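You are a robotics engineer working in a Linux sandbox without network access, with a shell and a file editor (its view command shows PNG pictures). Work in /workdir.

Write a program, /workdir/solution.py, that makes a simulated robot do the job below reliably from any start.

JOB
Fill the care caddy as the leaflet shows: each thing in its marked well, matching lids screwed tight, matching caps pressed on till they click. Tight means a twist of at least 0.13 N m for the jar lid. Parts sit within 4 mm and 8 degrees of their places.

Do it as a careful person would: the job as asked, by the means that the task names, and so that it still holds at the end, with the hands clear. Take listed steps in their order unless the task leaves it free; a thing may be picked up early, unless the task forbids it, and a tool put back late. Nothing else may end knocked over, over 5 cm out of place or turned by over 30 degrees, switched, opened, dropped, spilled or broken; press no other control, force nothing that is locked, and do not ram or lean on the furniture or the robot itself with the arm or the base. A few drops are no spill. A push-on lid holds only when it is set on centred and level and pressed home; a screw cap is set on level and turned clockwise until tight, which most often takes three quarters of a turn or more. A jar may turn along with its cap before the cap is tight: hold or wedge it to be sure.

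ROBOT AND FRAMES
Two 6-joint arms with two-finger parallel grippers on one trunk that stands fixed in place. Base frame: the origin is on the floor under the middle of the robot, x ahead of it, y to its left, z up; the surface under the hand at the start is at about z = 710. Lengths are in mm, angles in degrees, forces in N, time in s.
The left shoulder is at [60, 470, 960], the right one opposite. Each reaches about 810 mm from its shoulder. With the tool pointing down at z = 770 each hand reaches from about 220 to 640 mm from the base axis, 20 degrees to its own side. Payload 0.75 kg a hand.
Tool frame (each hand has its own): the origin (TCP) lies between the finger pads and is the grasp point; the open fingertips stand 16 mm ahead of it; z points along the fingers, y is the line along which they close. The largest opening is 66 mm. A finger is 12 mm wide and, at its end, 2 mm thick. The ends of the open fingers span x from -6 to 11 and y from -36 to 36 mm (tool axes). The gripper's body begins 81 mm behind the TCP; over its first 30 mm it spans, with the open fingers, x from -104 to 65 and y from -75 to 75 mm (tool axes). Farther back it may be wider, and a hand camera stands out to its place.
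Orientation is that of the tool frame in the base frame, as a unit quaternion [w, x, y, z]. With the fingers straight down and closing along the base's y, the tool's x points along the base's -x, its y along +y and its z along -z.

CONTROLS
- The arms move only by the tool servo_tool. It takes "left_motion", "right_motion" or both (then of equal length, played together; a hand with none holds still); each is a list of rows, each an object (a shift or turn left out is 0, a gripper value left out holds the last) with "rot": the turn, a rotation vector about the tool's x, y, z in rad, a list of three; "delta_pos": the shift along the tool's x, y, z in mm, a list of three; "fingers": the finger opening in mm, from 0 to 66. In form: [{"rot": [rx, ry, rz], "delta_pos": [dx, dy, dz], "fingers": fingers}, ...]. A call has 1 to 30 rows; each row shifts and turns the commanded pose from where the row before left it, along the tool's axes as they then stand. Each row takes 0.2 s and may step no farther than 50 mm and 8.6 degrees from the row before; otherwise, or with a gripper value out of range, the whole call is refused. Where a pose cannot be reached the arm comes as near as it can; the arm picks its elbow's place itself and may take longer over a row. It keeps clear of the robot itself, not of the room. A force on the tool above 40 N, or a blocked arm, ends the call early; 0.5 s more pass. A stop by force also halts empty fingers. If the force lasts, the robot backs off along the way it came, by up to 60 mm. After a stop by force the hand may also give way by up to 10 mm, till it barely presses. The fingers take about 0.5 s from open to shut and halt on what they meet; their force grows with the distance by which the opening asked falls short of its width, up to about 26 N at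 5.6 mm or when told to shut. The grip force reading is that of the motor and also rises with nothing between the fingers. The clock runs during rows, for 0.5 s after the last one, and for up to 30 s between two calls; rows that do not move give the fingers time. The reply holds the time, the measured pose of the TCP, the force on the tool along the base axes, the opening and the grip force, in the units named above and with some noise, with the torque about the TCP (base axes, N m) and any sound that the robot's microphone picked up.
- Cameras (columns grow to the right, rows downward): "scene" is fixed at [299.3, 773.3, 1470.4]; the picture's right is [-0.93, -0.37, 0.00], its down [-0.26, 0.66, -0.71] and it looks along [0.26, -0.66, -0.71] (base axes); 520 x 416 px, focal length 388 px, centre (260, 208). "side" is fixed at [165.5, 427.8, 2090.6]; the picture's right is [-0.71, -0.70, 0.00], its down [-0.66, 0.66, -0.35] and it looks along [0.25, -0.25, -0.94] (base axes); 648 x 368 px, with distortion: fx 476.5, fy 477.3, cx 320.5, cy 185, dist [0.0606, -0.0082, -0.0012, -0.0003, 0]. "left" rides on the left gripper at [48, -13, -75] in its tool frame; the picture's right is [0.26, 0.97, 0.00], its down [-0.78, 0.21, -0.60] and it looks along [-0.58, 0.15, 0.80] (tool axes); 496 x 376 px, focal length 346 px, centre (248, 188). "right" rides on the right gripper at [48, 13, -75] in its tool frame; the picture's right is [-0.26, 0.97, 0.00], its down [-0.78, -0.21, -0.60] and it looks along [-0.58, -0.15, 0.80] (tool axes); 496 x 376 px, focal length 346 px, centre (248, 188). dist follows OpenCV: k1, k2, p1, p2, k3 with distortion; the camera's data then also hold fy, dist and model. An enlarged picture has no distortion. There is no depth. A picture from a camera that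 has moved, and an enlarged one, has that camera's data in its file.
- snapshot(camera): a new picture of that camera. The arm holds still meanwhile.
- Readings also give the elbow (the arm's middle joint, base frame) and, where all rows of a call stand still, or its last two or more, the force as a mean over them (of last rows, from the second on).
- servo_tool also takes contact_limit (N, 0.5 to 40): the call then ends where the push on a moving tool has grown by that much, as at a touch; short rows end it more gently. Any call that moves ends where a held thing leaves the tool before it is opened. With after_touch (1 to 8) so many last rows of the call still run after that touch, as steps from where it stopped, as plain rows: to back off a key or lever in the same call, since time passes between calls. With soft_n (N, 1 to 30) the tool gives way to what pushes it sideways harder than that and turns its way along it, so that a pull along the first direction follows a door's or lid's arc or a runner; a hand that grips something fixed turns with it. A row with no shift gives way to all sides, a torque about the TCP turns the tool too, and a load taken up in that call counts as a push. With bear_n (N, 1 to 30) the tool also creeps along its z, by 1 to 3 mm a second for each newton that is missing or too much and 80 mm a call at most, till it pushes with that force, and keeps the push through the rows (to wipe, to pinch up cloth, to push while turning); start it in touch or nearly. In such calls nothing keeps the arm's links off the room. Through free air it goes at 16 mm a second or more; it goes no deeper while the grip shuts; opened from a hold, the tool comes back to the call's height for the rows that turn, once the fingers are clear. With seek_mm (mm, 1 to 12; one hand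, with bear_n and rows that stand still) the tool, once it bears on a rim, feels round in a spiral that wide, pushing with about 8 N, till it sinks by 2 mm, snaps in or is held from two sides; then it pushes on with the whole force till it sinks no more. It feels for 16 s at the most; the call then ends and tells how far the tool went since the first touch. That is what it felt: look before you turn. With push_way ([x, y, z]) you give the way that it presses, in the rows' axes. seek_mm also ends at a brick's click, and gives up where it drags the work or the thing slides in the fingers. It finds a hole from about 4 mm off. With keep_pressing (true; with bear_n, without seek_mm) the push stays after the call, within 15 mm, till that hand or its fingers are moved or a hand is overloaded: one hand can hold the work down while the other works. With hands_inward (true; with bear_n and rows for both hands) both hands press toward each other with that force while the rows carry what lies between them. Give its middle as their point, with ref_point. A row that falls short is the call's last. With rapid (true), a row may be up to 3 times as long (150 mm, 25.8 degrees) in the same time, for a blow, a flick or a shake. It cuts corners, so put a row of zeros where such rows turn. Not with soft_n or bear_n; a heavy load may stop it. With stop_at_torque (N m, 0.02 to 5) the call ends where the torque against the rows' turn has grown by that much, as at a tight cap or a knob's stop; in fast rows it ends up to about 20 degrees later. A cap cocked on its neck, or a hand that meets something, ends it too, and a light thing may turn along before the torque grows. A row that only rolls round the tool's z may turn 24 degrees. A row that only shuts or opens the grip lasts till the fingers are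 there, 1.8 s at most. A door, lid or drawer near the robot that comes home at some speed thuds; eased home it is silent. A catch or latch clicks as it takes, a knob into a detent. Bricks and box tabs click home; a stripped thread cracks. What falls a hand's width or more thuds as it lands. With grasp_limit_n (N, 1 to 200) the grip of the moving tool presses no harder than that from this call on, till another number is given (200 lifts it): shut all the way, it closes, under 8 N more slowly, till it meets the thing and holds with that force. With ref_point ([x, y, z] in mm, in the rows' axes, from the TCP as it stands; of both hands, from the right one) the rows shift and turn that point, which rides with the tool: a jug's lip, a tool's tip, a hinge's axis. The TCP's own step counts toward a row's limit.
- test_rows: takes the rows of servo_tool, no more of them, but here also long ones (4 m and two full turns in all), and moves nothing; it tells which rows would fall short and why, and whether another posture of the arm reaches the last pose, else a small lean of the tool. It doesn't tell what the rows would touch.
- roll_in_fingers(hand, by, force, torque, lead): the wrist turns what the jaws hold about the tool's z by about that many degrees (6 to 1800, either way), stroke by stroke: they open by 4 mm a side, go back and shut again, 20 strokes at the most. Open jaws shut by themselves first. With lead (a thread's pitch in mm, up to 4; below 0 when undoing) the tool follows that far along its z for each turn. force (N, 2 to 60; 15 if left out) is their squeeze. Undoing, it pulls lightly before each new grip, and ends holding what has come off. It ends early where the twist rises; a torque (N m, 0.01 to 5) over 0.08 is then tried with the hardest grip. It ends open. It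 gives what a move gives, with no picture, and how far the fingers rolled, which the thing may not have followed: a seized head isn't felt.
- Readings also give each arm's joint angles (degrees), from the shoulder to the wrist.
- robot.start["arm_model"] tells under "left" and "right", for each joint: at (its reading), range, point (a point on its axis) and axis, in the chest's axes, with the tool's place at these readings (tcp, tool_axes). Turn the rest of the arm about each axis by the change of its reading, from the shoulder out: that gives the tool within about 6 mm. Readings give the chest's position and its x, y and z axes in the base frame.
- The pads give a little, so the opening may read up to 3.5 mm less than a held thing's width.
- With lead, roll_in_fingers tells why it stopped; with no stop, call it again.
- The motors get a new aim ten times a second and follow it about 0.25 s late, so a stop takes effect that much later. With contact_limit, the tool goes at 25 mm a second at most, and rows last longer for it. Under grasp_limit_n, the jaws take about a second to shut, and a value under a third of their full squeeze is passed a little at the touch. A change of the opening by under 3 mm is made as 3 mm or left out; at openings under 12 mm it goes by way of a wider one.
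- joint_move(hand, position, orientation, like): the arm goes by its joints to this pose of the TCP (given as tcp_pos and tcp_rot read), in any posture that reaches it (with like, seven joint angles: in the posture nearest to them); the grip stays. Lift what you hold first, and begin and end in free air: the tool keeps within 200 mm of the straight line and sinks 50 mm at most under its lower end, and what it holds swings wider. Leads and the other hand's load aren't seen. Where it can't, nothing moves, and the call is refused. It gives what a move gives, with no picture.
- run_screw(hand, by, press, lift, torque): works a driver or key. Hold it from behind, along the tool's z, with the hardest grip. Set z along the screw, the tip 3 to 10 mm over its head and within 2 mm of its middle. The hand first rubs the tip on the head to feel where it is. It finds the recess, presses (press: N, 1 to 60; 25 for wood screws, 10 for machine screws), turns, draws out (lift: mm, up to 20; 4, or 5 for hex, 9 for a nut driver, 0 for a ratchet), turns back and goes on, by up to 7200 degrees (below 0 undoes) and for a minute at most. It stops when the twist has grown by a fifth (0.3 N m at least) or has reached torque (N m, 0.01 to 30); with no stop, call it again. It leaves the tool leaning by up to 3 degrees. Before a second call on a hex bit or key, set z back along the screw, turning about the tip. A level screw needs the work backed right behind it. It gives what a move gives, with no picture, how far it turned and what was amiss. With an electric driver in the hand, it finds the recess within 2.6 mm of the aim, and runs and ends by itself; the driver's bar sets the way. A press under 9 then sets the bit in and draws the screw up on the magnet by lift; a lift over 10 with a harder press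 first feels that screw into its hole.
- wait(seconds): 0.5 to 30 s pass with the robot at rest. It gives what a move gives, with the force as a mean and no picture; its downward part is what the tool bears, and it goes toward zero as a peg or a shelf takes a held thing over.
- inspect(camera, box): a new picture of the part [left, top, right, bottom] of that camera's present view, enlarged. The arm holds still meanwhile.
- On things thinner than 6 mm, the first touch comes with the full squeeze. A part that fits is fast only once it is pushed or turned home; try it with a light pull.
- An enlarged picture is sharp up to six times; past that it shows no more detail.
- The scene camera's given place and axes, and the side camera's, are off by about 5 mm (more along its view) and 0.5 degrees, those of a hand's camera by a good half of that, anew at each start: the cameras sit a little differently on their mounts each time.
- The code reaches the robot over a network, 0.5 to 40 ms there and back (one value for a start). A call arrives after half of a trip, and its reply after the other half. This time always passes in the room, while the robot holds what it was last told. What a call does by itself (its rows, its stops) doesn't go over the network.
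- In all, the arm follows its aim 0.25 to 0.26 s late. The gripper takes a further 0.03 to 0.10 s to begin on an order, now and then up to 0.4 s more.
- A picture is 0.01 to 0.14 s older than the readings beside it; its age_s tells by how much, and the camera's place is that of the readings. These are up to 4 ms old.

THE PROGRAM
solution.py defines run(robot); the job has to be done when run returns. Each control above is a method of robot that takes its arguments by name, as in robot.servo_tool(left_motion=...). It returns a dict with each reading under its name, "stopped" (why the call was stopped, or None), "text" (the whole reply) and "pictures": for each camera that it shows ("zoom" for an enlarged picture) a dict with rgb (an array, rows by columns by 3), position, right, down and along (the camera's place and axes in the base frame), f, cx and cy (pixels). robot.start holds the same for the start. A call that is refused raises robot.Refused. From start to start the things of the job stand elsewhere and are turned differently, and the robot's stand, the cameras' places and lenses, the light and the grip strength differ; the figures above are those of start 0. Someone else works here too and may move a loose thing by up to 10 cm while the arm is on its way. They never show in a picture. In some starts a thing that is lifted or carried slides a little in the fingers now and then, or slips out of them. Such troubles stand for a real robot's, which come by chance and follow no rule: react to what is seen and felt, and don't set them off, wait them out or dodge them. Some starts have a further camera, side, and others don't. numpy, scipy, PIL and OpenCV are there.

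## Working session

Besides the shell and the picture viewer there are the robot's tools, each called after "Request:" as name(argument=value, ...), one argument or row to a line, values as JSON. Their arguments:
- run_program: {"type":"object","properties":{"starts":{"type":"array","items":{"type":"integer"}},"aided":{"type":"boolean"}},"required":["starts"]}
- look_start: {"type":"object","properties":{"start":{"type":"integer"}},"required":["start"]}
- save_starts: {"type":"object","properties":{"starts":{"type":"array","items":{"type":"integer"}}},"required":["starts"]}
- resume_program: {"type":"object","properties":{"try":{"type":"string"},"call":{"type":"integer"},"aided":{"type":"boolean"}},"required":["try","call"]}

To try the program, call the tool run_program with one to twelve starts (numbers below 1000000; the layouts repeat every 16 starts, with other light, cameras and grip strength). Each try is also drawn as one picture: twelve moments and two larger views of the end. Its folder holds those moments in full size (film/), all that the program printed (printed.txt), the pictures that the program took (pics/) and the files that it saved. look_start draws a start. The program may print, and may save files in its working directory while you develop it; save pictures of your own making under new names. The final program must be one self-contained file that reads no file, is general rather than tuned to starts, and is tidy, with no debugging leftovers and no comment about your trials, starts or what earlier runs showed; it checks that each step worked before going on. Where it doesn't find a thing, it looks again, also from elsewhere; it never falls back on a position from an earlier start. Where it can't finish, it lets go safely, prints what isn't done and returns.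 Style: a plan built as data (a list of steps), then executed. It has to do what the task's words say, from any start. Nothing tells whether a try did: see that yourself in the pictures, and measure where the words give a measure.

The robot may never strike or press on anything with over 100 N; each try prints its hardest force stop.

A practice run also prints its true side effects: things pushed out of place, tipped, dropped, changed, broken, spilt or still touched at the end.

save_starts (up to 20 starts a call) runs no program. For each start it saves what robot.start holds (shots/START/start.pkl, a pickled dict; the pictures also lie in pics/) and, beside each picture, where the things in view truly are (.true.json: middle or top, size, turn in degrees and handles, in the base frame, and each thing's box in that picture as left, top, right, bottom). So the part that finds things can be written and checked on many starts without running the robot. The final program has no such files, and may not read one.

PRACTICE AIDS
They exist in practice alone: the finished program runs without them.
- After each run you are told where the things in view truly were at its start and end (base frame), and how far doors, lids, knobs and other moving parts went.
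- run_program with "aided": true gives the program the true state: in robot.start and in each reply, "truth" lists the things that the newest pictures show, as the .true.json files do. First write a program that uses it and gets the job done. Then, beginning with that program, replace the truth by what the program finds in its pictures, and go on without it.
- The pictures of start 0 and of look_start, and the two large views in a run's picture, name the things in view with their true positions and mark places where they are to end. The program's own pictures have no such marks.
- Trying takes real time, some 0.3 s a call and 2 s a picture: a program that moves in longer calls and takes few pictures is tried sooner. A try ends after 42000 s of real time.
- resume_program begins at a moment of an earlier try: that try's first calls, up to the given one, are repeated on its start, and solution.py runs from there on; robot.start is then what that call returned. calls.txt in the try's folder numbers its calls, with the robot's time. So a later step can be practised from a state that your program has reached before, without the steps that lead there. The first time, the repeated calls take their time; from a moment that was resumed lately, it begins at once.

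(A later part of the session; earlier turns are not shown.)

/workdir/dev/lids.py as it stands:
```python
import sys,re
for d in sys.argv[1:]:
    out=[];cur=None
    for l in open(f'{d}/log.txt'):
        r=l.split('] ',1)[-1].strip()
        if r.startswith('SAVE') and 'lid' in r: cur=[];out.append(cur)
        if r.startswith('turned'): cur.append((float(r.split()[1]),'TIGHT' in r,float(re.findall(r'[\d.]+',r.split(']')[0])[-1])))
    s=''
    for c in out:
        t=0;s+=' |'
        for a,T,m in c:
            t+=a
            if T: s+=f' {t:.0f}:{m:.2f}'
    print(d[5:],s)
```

```bash
cd /workdir; ls; ls runs | tail -30; wc -l src/*; python3 dev/lids.py runs/038_*; python3 dev/st.py runs/038_* | head -120
```

```text
dev
log.txt
pics
runs
shots
solution.py
src
start0
v
030_start223
031_start223
032_start224
033_start224
034_start212
035_start223
036_start225
036_start226
036_start227
036_start228
036_start229
036_start230
036_start231
036_start232
037_start233
037_start234
037_start235
037_start236
037_start237
037_start238
037_start239
037_start240
038_start241
038_start242
038_start243
038_start244
038_start245
038_start246
038_start247
038_start248
   110 src/1_geometry.py
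   193 src/2_shapes.py
   277 src/3_arm.py
   330 src/4_views.py
   420 src/5_world.py
   233 src/6_plan.py
   214 src/7_looking.py
   434 src/8_job.py
  2211 total
038_start241  | 547:0.59 554:0.72 | 547:0.98 551:0.73 | 546:0.76 550:0.62
038_start242  | 551:0.71 555:0.65 | 546:0.92 552:0.65 | 560:0.55 564:0.53
038_start243  | 546:0.66 551:0.67 | 556:0.58 561:0.69 | 543:0.70 555:0.80
038_start244  | 545:0.59 551:0.72 | 557:0.87 563:0.76 | 545:0.51 561:0.51
038_start245  | | 551:0.69 557:0.54 | 545:0.62 561:0.67 |
038_start246  | 549:0.72 558:0.60 | 548:0.68 553:0.58 | 551:0.68 554:0.66
038_start247  | 546:0.53 553:0.54 | 592:0.24 599:0.59 | 576:0.56 592:0.76
038_start248  | 554:0.63 561:0.65 | 551:0.60 554:0.51 | 548:0.68 559:0.57
== runs/038_start241
[135 193] None | find stiff brush 0.29 [354.01 254.95 734.12] [-0.11 -0.08 0.99]
[135 193] None | find black dauber 0.29 [ 595.94 -270.65 755.04] [-0. -0. 1.]
[167 278] purple jar right -5.02 | TROUBLE purple jar the right arm was stopped: forced drop
[197 338] purple jar right -4.96 | TROUBLE purple jar the right arm was stopped: forced drop
[223 397] purple jar right 0.01 | grip 0.26 foot [ 0.45 0.03 -3.11] turn [-0.05 -0.05 0.2 ] w 39.2
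[228 407] purple jar right 0.01 | grip 0.55 foot [-1.44 0.13 -3.27] turn [ 0.05 -13.59 0.08] w 39.2
[287 496] purple jar left -35.09 | grip 0.69 foot [-0.49 -0.12 2.87] turn [-0.1 2.71 0.2 ] w 39.2
[324 545] teal jar right -39.99 | TROUBLE teal jar the right arm was stopped: forced drop
[354 613] teal jar right -30.01 | TROUBLE teal jar the right arm was stopped: forced drop
[436 720] purple lid right -35.0 | check purple lid 0.6 [0.64 0.9 ] [ 29.27 -38.23 -0.5 ] [-0. -0. -0.41]
[664 1059] teal lid right -25.0 | at grasp [ 0.41 2.96 -4.62] -3.3
[892 1418] soft brush left -40.04 | check soft brush 0.17 [0.2 0.75] [-7.89 0.85 0.3 ] [ 0. -0.01 -11.16]
[892 1418] soft brush left -40.04 | TROUBLE soft brush the soft brush is not where it was
[1268 1917] protector bottle left 40.04 | at grasp [-2.28 -1.52 -2.27] 3.4
[1375 2037] orange cap left 40.01 | caddy False 25 [260 111] [433.08 -13.06 173.12]
== runs/038_start242
[138 221] purple jar right 5.01 | check purple jar 0.64 [0.73 0.81] [-0.18 -0.66 0.18] [-0.03 -0.07 6.44]
[288 414] purple lid left -30.0 | grip 0.68 foot [ 1.52 -0.5 -2.41] turn [-0.04 -0.26 0.07] w 37.0
[439 671] teal lid right -30.0 | at grasp [-0.55 1.94 -2.93] -1.8
[569 855] yellow lid right 5.0 | at grasp [-1.6 -0.52 -4.53] -0.9
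[719 1052] stiff brush right 15.03 | TROUBLE stiff brush the right arm was stopped: forced drop
[1009 1392] freshener bottle left -39.98 | check freshener bottle 0.6 [0.71 0.76] [15.34 -0.23 0.33] [0.02 0.01 3.22]
== runs/038_start243
[151 237] purple jar right 10.03 | TROUBLE purple jar the right arm was stopped: forced drop
[182 306] purple jar right 44.99 | TROUBLE purple jar the right arm was stopped: forced drop
[213 351] purple jar right -39.98 | TROUBLE purple jar the right arm was stopped: forced drop
[304 512] teal jar right 4.99 | TROUBLE teal jar the right arm was stopped: forced drop
[1147 1650] freshener bottle left -10.04 | STOPPED servo_tool stopped in row 6 (left hand): the held thing left the tool; the commanded pose is now the measured one
[1147 1650] freshener bottle left -10.04 | TROUBLE freshener bottle the left arm was stopped: stopped in row 6 (left hand): the held thing left the tool; the commanded pose 
== runs/038_start244
[203 297] teal jar right 10.0 | check teal jar 0.0 [0. 0.02] [-0.3 -0.07 -0.19] [0. 0. 0.27]
[203 297] teal jar right 10.0 | TROUBLE teal jar the teal jar is not where it was
[260 371] teal jar left 5.02 | TROUBLE teal jar the left arm was stopped: forced drop
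[414 582] teal lid left -30.0 | grip 0.58 foot [-0.88 0.29 3.28] turn [0.08 0.01 0. ] w 36.1
[427 604] teal lid left -30.0 | TROUBLE teal lid the left arm cannot reach there
[549 787] yellow lid left 5.0 | stuck off [ 1.66 -0.35 8.69] rot [-0.02 -0.34 0.1 ] F [1.6 0.4 9.5]
[670 969] medium brush left 45.0 | check medium brush 0.23 [0.48 0.21] [-2.92 0.91 -1.68] [-0.03 0.1 -0.67]
[679 977] medium brush left 45.0 | grip 0.24 foot [-1.17 -0.02 -2.21] turn [-0.25 0.13 -0.86] w 38.8
[684 988] medium brush left 45.0 | grip 0.34 foot [ 2.34 0.39 -2.73] turn [0.37 0.69 0.53] w 38.8
[713 1029] medium brush left 49.88 | TROUBLE medium brush the left arm was stopped: forced drop
[758 1122] medium brush left 55.09 | check medium brush 0.64 [0.69 0.88] [-0.47 4.43 -0.89] [ 0.02 -0.13 -0.5 ]
[772 1137] medium brush left 55.09 | TROUBLE medium brush the left arm was stopped: forced drop
[784 1154] medium brush left 55.09 | find medium brush 0.24 [212.67 327.7 723.43] [0. 1. 0.]
[800 1206] medium brush left -40.0 | TROUBLE medium brush the left arm was stopped: forced drop
[1082 1604] red dauber right 49.97 | grip 0.45 foot [ 0.61 0.86 -2.8 ] turn [-0.2 -0.07 0.33] w 20.9
[1144 1668] cleaner bottle left 15.04 | grip 0.52 foot [-2.27 0.62 1.12] turn [-0.33 -0.09 0.06] w 31.5
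[1148 1674] cleaner bottle left 15.04 | grip 0.59 foot [ 2.38 -0.19 9.69] turn [ 0.16 -0.22 -0.15] w 31.5
[1336 1872] pink cap left 15.0 | stuck off [ 0.87 -0.75 9.63] rot [-0.01 -0.08 0.15] F [ 9.9 -7.3 8.9]
== runs/038_start245
[211 306] teal jar right 10.02 | TROUBLE teal jar the right arm was stopped: forced drop
[241 343] teal jar right 5.01 | TROUBLE teal jar the right arm was stopped: forced drop
[388 524] purple lid left 0.0 | TROUBLE purple lid the left arm was stopped: forced drop
[418 571] purple lid left -13.97 | TROUBLE purple lid the left arm was stopped: forced drop
[435 604] purple lid left -18.27 | check purple lid 0.19 [0.24 0.73] [ 1.32 0.66 -0.11] [ 0.1 -0.01 -0.12]
[435 604] purple lid left -18.27 | TROUBLE purple lid the purple lid is not where it was
[449 646] purple lid left 22.59 | check purple lid 0.02 [0.04 0.16] [-0.65 -1.04 0.04] [ 0.02 -0.03 0.08]
[449 646] purple lid left 22.59 | TROUBLE purple lid the purple lid is not where it was
[465 671] purple lid left 17.93 | check purple lid 0.14 [0.19 0.62] [-0.06 -0.46 -0.12] [ 0.01 -0.05 -0.03]
[465 671] purple lid left 17.93 | TROUBLE purple lid the purple lid is not where it was
[481 698] purple lid left 17.54 | check purple lid 0.16 [0.21 0.66] [ 0.01 -1.76 -0.15] [-0.03 -0.03 0.07]
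[481 698] purple lid left 17.54 | TROUBLE purple lid the purple lid is not where it was
[507 740] teal lid left -30.0 | grip 0.67 foot [-1.19 0.38 2.83] turn [ 0.05 0. -0.05] w 36.0
[574 866] teal lid left -30.0 | at grasp [-0.85 1.45 -3.33] 0.0
[1069 1502] protector bottle left 20.06 | grip 0.63 foot [-1.6 0.48 1.91] turn [-0.15 0.01 0.17] w 31.4
[1275 1738] purple lid left 21.03 | check purple lid 0.0 [0.01 0.14] [-0.6 -1.37 0.14] [ 0.02 -0.01 0.19]
[1275 1738] purple lid left 21.03 | TROUBLE purple lid the purple lid is not where it was
[1291 1783] purple lid left 21.7 | check purple lid 0.01 [0.03 0.18] [-0.72 0.93 -0.17] [-0.06 -0.02 -0.1 ]
[1291 1783] purple lid left 21.7 | TROUBLE purple lid the purple lid is not where it was
[1307 1810] purple lid left 16.21 | check purple lid 0.18 [0.24 0.61] [-0.06 -0.72 -0.14] [-0.01 -0.04 -0.31]
[1307 1810] purple lid left 16.21 | TROUBLE purple lid the purple lid is not where it was
[1323 1838] purple lid left 16.26 | check purple lid 0.17 [0.23 0.63] [ 0.36 1.94 -0.1 ] [-0. 0.02 -0.25]
[1323 1838] purple lid left 16.26 | TROUBLE purple lid the purple lid is not where it was
[1339 1884] purple lid left 23.2 | check purple lid 0.0 [0. 0.21] [0.31 0.17 0.03] [-0. 0.01 -0.02]
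[1339 1884] purple lid left 23.2 | TROUBLE purple lid the purple lid is not where it was
[1356 1933] purple lid left 21.97 | check purple lid 0.0 [0.01 0.16] [-0.44 -0.03 -0.13] [-0.04 0.02 -0.13]
[1356 1933] purple lid left 21.97 | TROUBLE purple lid the purple lid is not where it was
== runs/038_start246
[135 185] None | find stiff brush 0.25 [381.24 299.52 735.68] [-0. 0. 1.]
[135 185] None | find black dauber 0.29 [ 632.09 -270.71 753.93] [ 0. -0. 1.]
[290 405] purple lid left -30.01 | TROUBLE purple lid the left arm was stopped: forced drop
[332 487] purple lid right 50.01 | check purple lid 0.71 [0.82 0.81] [ 0.61 -0.03 14.69] [-115.79 -137.75 0. ]
[358 536] purple lid right -40.04 | check purple lid 0.48 [0.61 0.66] [-1.53 4.3 -0.72] [ 0. -0. -1.88]
[362 564] purple lid left 50.0 | check purple lid 0.66 [0.74 0.84] [-0.14 -8.28 -0.7 ] [ 0.01 -0. 0.02]
[629 974] yellow lid right 5.0 | at grasp [-1.98 -1.19 -3.66] -0.5
[816 1230] stiff brush left -5.0 | TROUBLE stiff brush the left arm was stopped: forced drop
[846 1299] stiff brush left -35.0 | TROUBLE stiff brush the left arm was stopped: forced drop
[889 1388] stiff brush left -40.0 | check stiff brush 0.17 [0.2 0.76] [ 0.17 -0.66 0.57] [-0.01 -0.04 4.5 ]
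[889 1388] stiff brush left -40.0 | TROUBLE stiff brush the stiff brush is not where it was
[1190 1761] freshener bottle left -39.96 | grip 0.3 foot [ 0.03 -0.28 26.31] turn [-0.06 15.38 0.06] w 21.0
[1193 1770] freshener bottle left -39.96 | grip 0.38 foot [-13.88 -0.56 -11.62] turn [ 0.43 -15.24 0.24] w 21.0
[1196 1774] freshener bottle left -39.96 | TROUBLE freshener bottle the left arm was stopped: forced drop
== runs/038_start247
[135 190] None | find stiff brush 0.28 [330.66 336.65 733.01] [ 0.06 -0.07 1. ]
[178 277] purple jar right 5.0 | TROUBLE purple jar the right arm was stopped: forced drop
[208 318] purple jar right 5.01 | TROUBLE purple jar the right arm was stopped: forced drop
[235 355] purple jar left 25.03 | grip 0.58 foot [-2.29 -0.43 1.37] turn [-0.34 -0.09 0.03] w 39.4
[304 442] yellow jar right 9.99 | TROUBLE yellow jar the right arm was stopped: forced drop
[318 456] yellow jar right 9.99 | in place yellow jar 0.03 [0.06 0.23] [-0.53 -0.36 0.17] 0.42
[328 469] yellow jar right 9.96 | at grasp [-2.44 -1.8 -2.7 ] 2.2
[516 730] teal lid right -11.63 | TROUBLE teal lid it does not sit in its place
[529 751] teal lid right -11.63 | TROUBLE teal lid no hand can take it there
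[540 783] teal lid right -11.63 | TROUBLE teal lid no hand can take it there
[551 817] teal lid right -11.63 | TROUBLE teal lid no hand can take it there
[562 837] teal lid right -11.63 | TROUBLE teal lid no hand can take it there
[604 942] teal lid right 50.03 | caddy None 3 [63 25] [508.44 -0.03 -89.95]
[744 1148] yellow lid right 5.0 | TROUBLE yellow lid the right arm was stopped: forced drop
[1353 1876] orange cap left 25.0 | stuck off [ 0.19 -0.16 9.17] rot [0.09 0.08 0.1 ] F [ 6.7 -4.9 5.6]
== runs/038_start248
[151 242] purple jar right 10.06 | grip 0.64 foot [-0.15 -0.11 5.54] turn [ 0.2 -2.41 0.03] w 39.0
[154 246] purple jar right 10.06 | TROUBLE purple jar the right arm was stopped: forced drop
[281 402] yellow jar right 24.99 | grip 0.54 foot [-0.27 0.05 4.77] turn [-0.05 -3.59 0.02] w 39.0
[316 447] purple lid left 5.0 | grip 0.55 foot [0.72 0.15 5.46] turn [-0.08 0.59 -0.01] w 36.0
[431 615] teal lid left 4.99 | check teal lid 0.76 [0.8 0.93] [-66.8 11.16 -0.74] [-0.01 0.01 4.31]
[443 630] teal lid left -30.0 | grip 0.48 foot [-1.93 0.79 2.56] turn [ 0.14 0.01 -0.06] w 36.6
[447 639] teal lid left -30.0 | grip 0.7 foot [ 1.33 -0.52 -2.21] turn [-0.05 -0.28 0.07] w 36.6
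[752 1073] stiff brush right 20.0 | TROUBLE stiff brush the right arm was stopped: forced drop
[766 1090] stiff brush right 20.0 | in place stiff brush 0.17 [0.48 0. ] [-1.31 -0.87 -0.47] 1.13
[782 1137] stiff brush right 20.0 | TROUBLE stiff brush the right arm was stopped: forced drop
[796 1152] stiff brush right 20.0 | in place stiff brush 0.14 [0.4 0. ] [-1.09 -0.79 -0.09] 0.91
```

```bash
cd /workdir; cat src/8_job.py
```

```text
# ---------------------------------------------------------------- handling the parts

# The offsets that are tried, in turn, where a part does not go in.
AIMS = [np.zeros(3)] * 3 + [rot_z(135 * k) @ [1.5 + k / 7, 0, 0] for k in range(8)]


class Handler(Scout):
    """Takes parts up, carries them and puts them down."""

    def approach(self, thing, aside):
        """Bring a hand before the part, till what it sees there bears out the grasp; returns the hop."""
        for _ in range(6):
            if self.caddy_lost:
                self.find_caddy()
            planner = Planner(self.world, self.arms, thing)
            hop = planner.hop_aside() if aside else planner.next_hop()
            if hop is None and aside:
                break
            if hop is None:
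                self.set_aside(self.hindrance(thing))
                continue
            arm, tool = hop.arm, thing.T @ hop.spin @ hop.grasp.tool
            log('hop', thing.name, arm.side, 'lean', lean_of(tool), 'open', hop.opening, None if hop.stop is None else hop.stop[:3, 3], planner.total)  #dbg
            self.take_turn(arm)
            self.travel(arm, arm.reach(tool @ LOOK), hop.opening)
            self.confirm(thing, self.look(arm))
            if alike(tool, thing.T @ hop.spin @ hop.grasp.tool, 5, 6):
                return hop
        raise Trouble(f"no hand can take the {thing.name}")

    def hindrance(self, thing):
        """The neighbour that keeps the hands from the part or its goal, and can itself be moved."""
        world, places = self.world, np.array([thing.middle, self.world.goal(thing)[:3, 3]])
        gaps = {other: norm((places - other.middle)[:, :2]).min() for other in world.loose() if other is not thing}
        near = [other for other in sorted(gaps, key=gaps.get)[:4]
                if gaps[other] < 150 and Planner(world, self.arms, other).hop_aside()]
        if not near:
            thing.lose()   # it may have been mistaken
            raise Trouble("no hand can take it there")
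        return next((other for other in near
                     if Planner(world, self.arms, thing, world.solids([thing, other])).next_hop()), near[0])

    @staticmethod
    def go_round(arm, tool):
        """From before a grasp, go in; returns whether the fingers got there without bearing on anything."""
        for start, allowed in ((60, 2.8), (28, 3.5), (28, 5.0)):
            arm.slide([tool @ pose(-start * UP), tool @ pose(-14 * UP)])
            for k, back in enumerate((9, 5, 2, 0, 0, 0)):
                if arm.force[2] > 12:
                    return False
                if k > 3 and norm(arm.miss(tool, PAD)) < 2.2:
                    break
                aim = tool @ pose(-back * UP)
                arm.steer(aim, PAD, arm.miss(aim, PAD)[2])
                log('      in', arm.miss(aim, PAD), arm.force[2])  #dbg
            log('at grasp', arm.miss(tool, PAD), arm.force[2])  #dbg
            if norm(arm.miss(tool, PAD)) < allowed:
                return True
        return False

    def close_on(self, arm, tool, width, opening):
        """From before a grasp, go in and shut the fingers on something of that width."""
        if not self.go_round(arm, tool):
            self.let_go(arm, opening)
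            raise Trouble("the fingers did not get round it")
        arm.set_fingers(0)
        arm.rest()
        log('closed', arm.width, width, arm.squeeze, arm.miss(tool, PAD))  #dbg
        if not -4.5 < arm.width - width < 0.5:
            self.let_go(arm, opening)
            raise Trouble("the fingers missed it")

    def pick(self, thing, aside=False):
        """Take the part up; returns the arm that holds it."""
        hop = self.approach(thing, aside)
        arm, T = hop.arm, thing.T @ hop.spin
        self.close_on(arm, T @ hop.grasp.tool, hop.grasp.width, hop.opening)
        view, grip = self.look(arm), inverse(arm.tool) @ T
        grip[1, 3] = inverse(hop.grasp.tool)[1, 3]   # the fingers centre it
        thing.T = self.world.fit_held(thing, view.tool @ grip, view, 2, thing.tilt_doubt)
        arm.load, arm.grip, arm.hop, arm.origin = thing, inverse(view.tool) @ thing.T, hop, view.tool
        log('grip', self.world.shows(thing, thing.T, [view]), 'foot', (arm.grip - grip)[:3, 3], 'turn', np.degrees(rot_vector(arm.grip[:3, :3] @ grip[:3, :3].T)), 'w', arm.width)  #dbg
        draw(self.world, thing, thing.T, view, 'grip')  #dbg
        arm.lift(40)
        if arm.width < hop.grasp.width - 6:
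            self.check_grip(arm)
        return arm

    def check_grip(self, arm):
        """Look at how the part sits in the hand, and at the caddy."""
        view, thing = self.look(arm), arm.load
        if arm.has_lost_load:
            raise Trouble("it has slipped out")
        thing.T = self.world.search_held(thing, thing.T, view)
        grip = inverse(view.tool) @ thing.T  #dbg
        log('grip', self.world.shows(thing, thing.T, [view]), 'foot', (grip - arm.grip)[:3, 3], 'turn', np.degrees(rot_vector(grip[:3, :3] @ arm.grip[:3, :3].T)), 'w', arm.width)  #dbg
        draw(self.world, thing, thing.T, view, 'grip')  #dbg
        arm.grip = inverse(view.tool) @ thing.T
        self.watch_caddy(view)

    @staticmethod
    def let_go(arm, opening):
        arm.ease()
        if arm.load:
            arm.load.T, arm.load = arm.tool @ arm.grip, None
        arm.set_fingers(opening)
        arm.forget_lag()
        arm.slide([arm.tool @ BACK, arm.tool @ LOOK])

    def carry(self, arm, give_up=False):
        """Bring the held part over its goal or, if the grasp does not serve for that, over a free spot.

        Returns the pose in which it is to be set down, and whether that is its goal.
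        """
        thing, (_, grasp, _, _, stop) = arm.load, arm.hop
        for _ in range(4):
            if self.caddy_lost:
                self.find_caddy()
            planner = Planner(self.world, self.arms, thing)
            if not alike(grasp.tool, inverse(arm.grip), 3.5, 4):
                grasp = grasp._replace(tool=inverse(arm.grip))
            if give_up or np.isinf(planner.aimed(arm, grasp, stop)[0]):
                stop = planner.best_stop(arm, grasp)
            spin = planner.aimed(arm, grasp, stop)[1]
            if thing.shape is LID and stop is None:
                spin = next((pose(R=rot_z(-angle)) for angle in planner.stroke(arm, grasp)), spin)
            aim, grip = (self.world.goal(thing) if stop is None else stop) @ spin, arm.grip
            self.take_turn(arm)
            self.travel(arm, arm.reach(shifted(aim @ grasp.tool, 45 * UP)))
            self.calibration.loosen(0.4, 0.1)
            self.check_grip(arm)
            if not self.caddy_lost and alike(grip, arm.grip, 4, 4):
                return (self.world.goal(thing) if stop is None else stop) @ spin, stop is None
        raise Trouble("it keeps shifting in the fingers")

    def set_down(self, arm, T):
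        thing, tool = arm.load, T @ inverse(arm.grip)
        arm.slide([shifted(tool, 14 * UP)])
        arm.sink(tool, apply(arm.grip, thing.shape.middle), -10, 2.5)
        trace('set down', arm, T)  #dbg
        self.let_go(arm, arm.hop.grasp.width + 14)
        thing.T = shifted(T, (thing.middle - apply(T, thing.shape.middle)) * [1, 1, 0])
        self.confirm(thing, self.look(arm))

    def set_aside(self, thing):
        arm = self.pick(thing, aside=True)
        self.set_down(arm, self.carry(arm)[0])

    def put(self, thing, rim, home):
        """Take the part to its goal, by way of free spots where need be; returns the arm and the tool's due pose."""
        for _ in range(7):
            arm = self.pick(thing)
            T, arrived = self.carry(arm)
            if arrived:
                tool = self.lower(arm, inverse(self.world.goal(thing)) @ T, rim, home)
                arm.load, thing.placed, thing.T = None, True, self.world.goal(thing)
                return arm, tool
            self.set_down(arm, T)
        raise Trouble("it did not get there")

    def lower(self, arm, spin, rim, home):
        """Lower the held part past a rim at that height over its goal, till it rests no higher than home."""
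        for offset in AIMS:
            T = self.world.goal(arm.load) @ spin  #dbg
            tool, foot = shifted(self.world.goal(arm.load) @ spin, offset) @ inverse(arm.grip), arm.grip[:3, 3]
            arm.slide([shifted(tool, (rim + 14) * UP)])
            for push in (3.5, 3.0):
                if arm.sink(tool, foot, -8, push) and arm.miss(tool, foot)[2] > home:
                    arm.steer(tool, foot, 0)
                if arm.miss(tool, foot)[2] <= home:
                    trace('lowered', arm, T)  #dbg
                    return tool
            trace('stuck', arm, T)  #dbg
            arm.ease()
            arm.slide([shifted(tool, (rim + 22) * UP)])
            self.calibration.loosen(1.5, 0.4)
            self.check_grip(arm)
            if self.caddy_lost or angle_between(arm.load.T[:3, 2], UP) > 6:
                break
        raise Trouble("it does not go in")

    def release(self, arm, thing):
        """Let the part go at its goal and see that it sits there."""
        self.let_go(arm, arm.width + 9)
        self.calibration.loosen(1.5, 0.4)
        self.confirm_in_place(thing, self.look(arm))

    def push_home(self, thing, limit):
        """Press on the top of a part at its goal with the fingertips; returns how far over its goal it ends."""
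        arm, tool, tip = Planner(self.world, self.arms, thing).best_push()
        self.take_turn(arm)
        self.travel(arm, arm.reach(shifted(tool, 30 * UP)), 8)
        arm.slide([shifted(tool, 16 * UP)])
        arm.sink(tool, tip, -8)
        arm.press(tool, tip, -7, limit)
        height = arm.miss(tool, tip)[2]
        log('pushed', thing.name, height, arm.force, arm.clicked)  #dbg
        arm.ease()
        arm.lift(40)
        return height

    def recover(self):
        """After trouble: note what has been dropped, get the hands out of the clutter and empty them."""
        for arm in self.arms:
            arm.rest()
            if arm.load:
                arm.load.T = arm.tool @ arm.grip
            if arm.has_lost_load:
                arm.load.lose()
                arm.load = None
            if arm.tool[2, 3] < 850:
                arm.ease()
                if not arm.load and arm.squeeze > 5:
                    arm.set_fingers(arm.width + 10)
                arm.lift(50)
        for arm in self.arms:
            if arm.load:
                try:
                    self.check_grip(arm)
                    self.set_down(arm, self.carry(arm, give_up=True)[0])
                except Trouble:
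                    if arm.load and not arm.has_lost_load:
                        self.put_back(arm)
                    raise

    def put_back(self, arm):
        """The last resort: return to where the part was taken up, come down till it bears, and let go."""
        thing = arm.load
        self.take_turn(arm)
        self.travel(arm, arm.reach(shifted(arm.origin, 45 * UP)))
        arm.sink(arm.origin, PAD, -2, 2.5)
        self.let_go(arm, arm.hop.opening)
        thing.lose()


# ---------------------------------------------------------------- the job

STIFF = 0.2               # growth of the twist at which a quick stroke ends, in N m
FIRM, TIGHT = 0.33, 0.5   # lasting and peak twist as read, of which about 0.15 N m is the arm's own friction
DRAW = np.array([-50.0, 0, 0])   # the way of the fingers when they draw the caddy; it follows by less


class Job(Handler):
    """The kinds of step, and the working through of a plan."""

    troubled = drawn = False

    def seat(self, thing):
        """Put a part into its well."""
        short = True
        if not thing.placed:
            arm, tool = self.put(thing, WELL_DEPTH, WELL_DEPTH / 2)
            short = arm.miss(tool, arm.grip[:3, 3])[2] > 3
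            self.release(arm, thing)
        if short and self.push_home(thing, 10) > 4:
            thing.placed = False
            raise Trouble("it is stuck in its well")

    def screw_on(self, lid):
        """Set a lid on its jar and turn it, stroke by stroke, till it has proved tight in several grips."""
        if not lid.placed:
            arm, _ = self.put(lid, THREAD_RISE + 3.5, THREAD_RISE)
            angles = Planner(self.world, self.arms, lid).stroke(arm, arm.hop.grasp)
            lid.turned = self.turn(arm, (arm.tool @ arm.grip)[:3, 3], max(5 * len(angles) - 5, 30), 3)[0]
            self.release(arm, lid)
        proofs = 0
        while lid.turned < 2 * THREAD_TURN:
            arm, grasp, angles = Planner(self.world, self.arms, lid).best_stroke()
            log('stroke', arm.side, lean_of(grasp.tool), np.ptp(angles))  #dbg
            grasp = pose(2.5 * UP, rot_z(-angles[0])) @ grasp.tool
            self.take_turn(arm)
            self.travel(arm, arm.reach(lid.T @ grasp @ LOOK), 50)
            self.confirm_in_place(lid, self.look(arm))
            self.close_on(arm, lid.T @ grasp, 38, 50)
            angle, tight = self.turn(arm, lid.T[:3, 3], np.ptp(angles), 0)
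            lid.turned += max(angle, 20 * (not tight), 5)
            self.release(arm, lid)
            proofs = (proofs * (angle < 40) + 1) * tight
            if proofs >= (2 if lid.turned > 0.9 * THREAD_TURN else 4):
                return
        lid.placed = False
        raise Trouble("its thread does not take")

    @staticmethod
    def turn(arm, axis, angle, drop):
        """Turn a gripped lid clockwise along its thread; returns how far it went and whether it is tight there."""
        start, twists = arm.tool, []

        def went():
            return (20 - heading((arm.tool[:3, :3] @ start[:3, :3].T)[:, 0])) % 360 - 20

        def route(step, last):
            tools = (pose(axis - (drop + THREAD_PITCH * part / 360) * UP, rot_z(-part)) @ pose(-axis) @ start
                     for part in np.arange(went() + step, last, step))
            return list(takewhile(lambda q: q is not None, (arm.solve(tool, -2) for tool in tools)))

        ahead = route(5, angle + 2)
        if not ahead or arm.follow(arm.paced(ahead, 8), free=False, stop_at_torque=STIFF):
            log('turned', went(), 'of', angle, 'M', arm.moment, 'F', arm.force, 'off', apply(arm.tool @ inverse(start), axis) - axis, arm.width)  #dbg
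            return went(), False
        if "left the tool" in arm.stopped:   # the pads have been slipping round it
            log('turned', max(went() - 90, 0), 'of', angle, 'TIGHT [0.0] slipping')  #dbg
            return max(went() - 90, 0), True
        if "torque" not in arm.stopped:
            raise Trouble(f"the {arm.side} arm was stopped: {arm.stopped}")
        log('   stiff at', went())  #dbg
        for q in route(1.5, angle + 8)[:12]:
            arm.follow([q], free=False)
            twists.append(arm.moment[2])
            if twists[-1] > TIGHT:
                break
        tight = max(twists, default=0) > TIGHT or sum(sorted(twists)[-4:]) / 4 > FIRM
        log('turned', went(), 'of', angle, 'TIGHT' if tight else 'SLACK', np.array(twists), 'F', arm.force, 'off', apply(arm.tool @ inverse(start), axis) - axis, arm.width)  #dbg
        return went(), tight

    def press_on(self, cap):
        """Set a cap on its bottle and press it till it clicks."""
        if not cap.placed:
            arm, tool = self.put(cap, 20, 4.5)
            arm.press(tool, arm.grip[:3, 3], -3, 16)
            self.release(arm, cap)
        for limit in (29, 34):
            if not self.clicked:
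                self.push_home(cap, limit)
        if not self.clicked:
            cap.placed = False
            raise Trouble("it did not click")

    @property
    def clicked(self):
        return any(arm.clicked for arm in self.arms)

    def make_room(self, plan):
        """Draw the caddy nearer if a well is hard to reach, and move out what the filled caddy would box in."""
        world = self.world
        things = [world.things[step.part] for step in plan]

        def later(thing):
            return Planner(world, self.arms, thing, world.filled(things[:things.index(thing)]))

        if not self.drawn and any(later(thing).placing.min() > 7 for thing in things):
            self.draw_caddy()
        for thing in world.loose():
            if later(thing).picking[0].min() > 6:
                self.set_aside(thing)

    def draw_caddy(self):
        """Clear the caddy's way, hook the shut fingers into an empty well and draw it toward the robot."""
        for thing in self.world.loose() * 2:
            corners = apply(inverse(shifted(self.world.caddy, DRAW)) @ thing.T, thing.shape.corners)
            if CADDY.distance(corners * [1, 1, 0] + CADDY.middle).min() < 10:
                self.set_aside(thing)
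        arm, tool = best_hook(self.world, self.arms, DRAW)
        self.take_turn(arm)
        self.travel(arm, arm.reach(shifted(tool, 45 * UP)), 0)
        arm.slide([shifted(tool, 22 * UP)])
        if arm.sink(tool, TIPS.mean(0), 0, 5):
            raise Trouble("the fingers did not enter the well")
        self.drawn = self.caddy_lost = True
        arm.slide([shifted(tool, DRAW)], 4)
        log('drawn', arm.miss(tool, TIPS.mean(0)), arm.force, self.calibration.place)  #dbg
        arm.slide([shifted(tool, 0.9 * DRAW), shifted(tool, 0.9 * DRAW + 45 * UP)])
        self.find_caddy()

    def review(self):
        """Look the caddy over from above; a part that is plainly not in its place counts as lost."""
        views = self.views_of(self.calibration.caddy[:3, 3], self.arms, (-25, 25))
        covered = {thing.host for thing in self.world.things.values() if thing.placed}
        for thing in self.world.things.values():
            if thing.placed and thing.name not in covered and self.world.shows_in_place(thing, views) < 0.12:
                thing.lose()

    def attempt(self, what, action, *arguments):
        """Try an action, and after trouble try again; returns whether it worked."""
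        for _ in range(6):
            try:
                if self.troubled:
                    self.recover()
                    self.troubled = False
                self.look_for_lost()
                action(*arguments)
                return True
            except Exception as trouble:   # whatever went wrong, the hands must still be made safe
                print(f"{what}: {trouble}")
                if not isinstance(trouble, Trouble): import traceback; log('TROUBLE', traceback.format_exc())  #dbg
                log('TROUBLE', what, trouble)  #dbg
                self.troubled = True
        return False

    def carry_out(self, step):
        def act():
            if thing.T is not None:
                step.action(self, thing)
                thing.done = True

        thing = self.world.things[step.part]
        if not thing.done and (not thing.host or self.world.things[thing.host].done):
            save(self, step.part)  #dbg
            thing.sought = False
            for arm in self.arms:
                arm.clicked = False
            self.attempt(step.part, act)

    def work(self, plan):
        self.attempt("making room", self.make_room, plan)
        for _ in range(2):
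            if self.undone:
                for step in plan:
                    self.carry_out(step)
                self.attempt("looking it over", self.review)

    @property
    def undone(self):
        return [name for name, thing in self.world.things.items() if not thing.done]


Step = namedtuple("Step", "action part")
PLAN = [
    *(Step(Job.seat, f"{colour} jar") for colour in ("purple", "teal", "yellow")),
    *(Step(Job.screw_on, f"{colour} lid") for colour in ("purple", "teal", "yellow")),
    *(Step(Job.seat, f"{kind} brush") for kind in ("soft", "medium", "stiff")),
    Step(Job.seat, "suede eraser"),
    *(Step(Job.seat, f"{colour} dauber") for colour in ("white", "black", "red", "blue")),
    *(Step(Job.seat, f"{kind} bottle") for kind in ("cleaner", "protector", "freshener")),
    *(Step(Job.press_on, f"{colour} cap") for colour in ("green", "orange", "pink")),
]


def run(robot):
    job = Job(robot)
    if job.attempt("taking stock", job.take_stock):
        job.work(PLAN)
    job.attempt("withdrawing", job.withdraw)
    print("Not done: " + ", ".join(job.undone) if job.undone else "The caddy is filled.")
```

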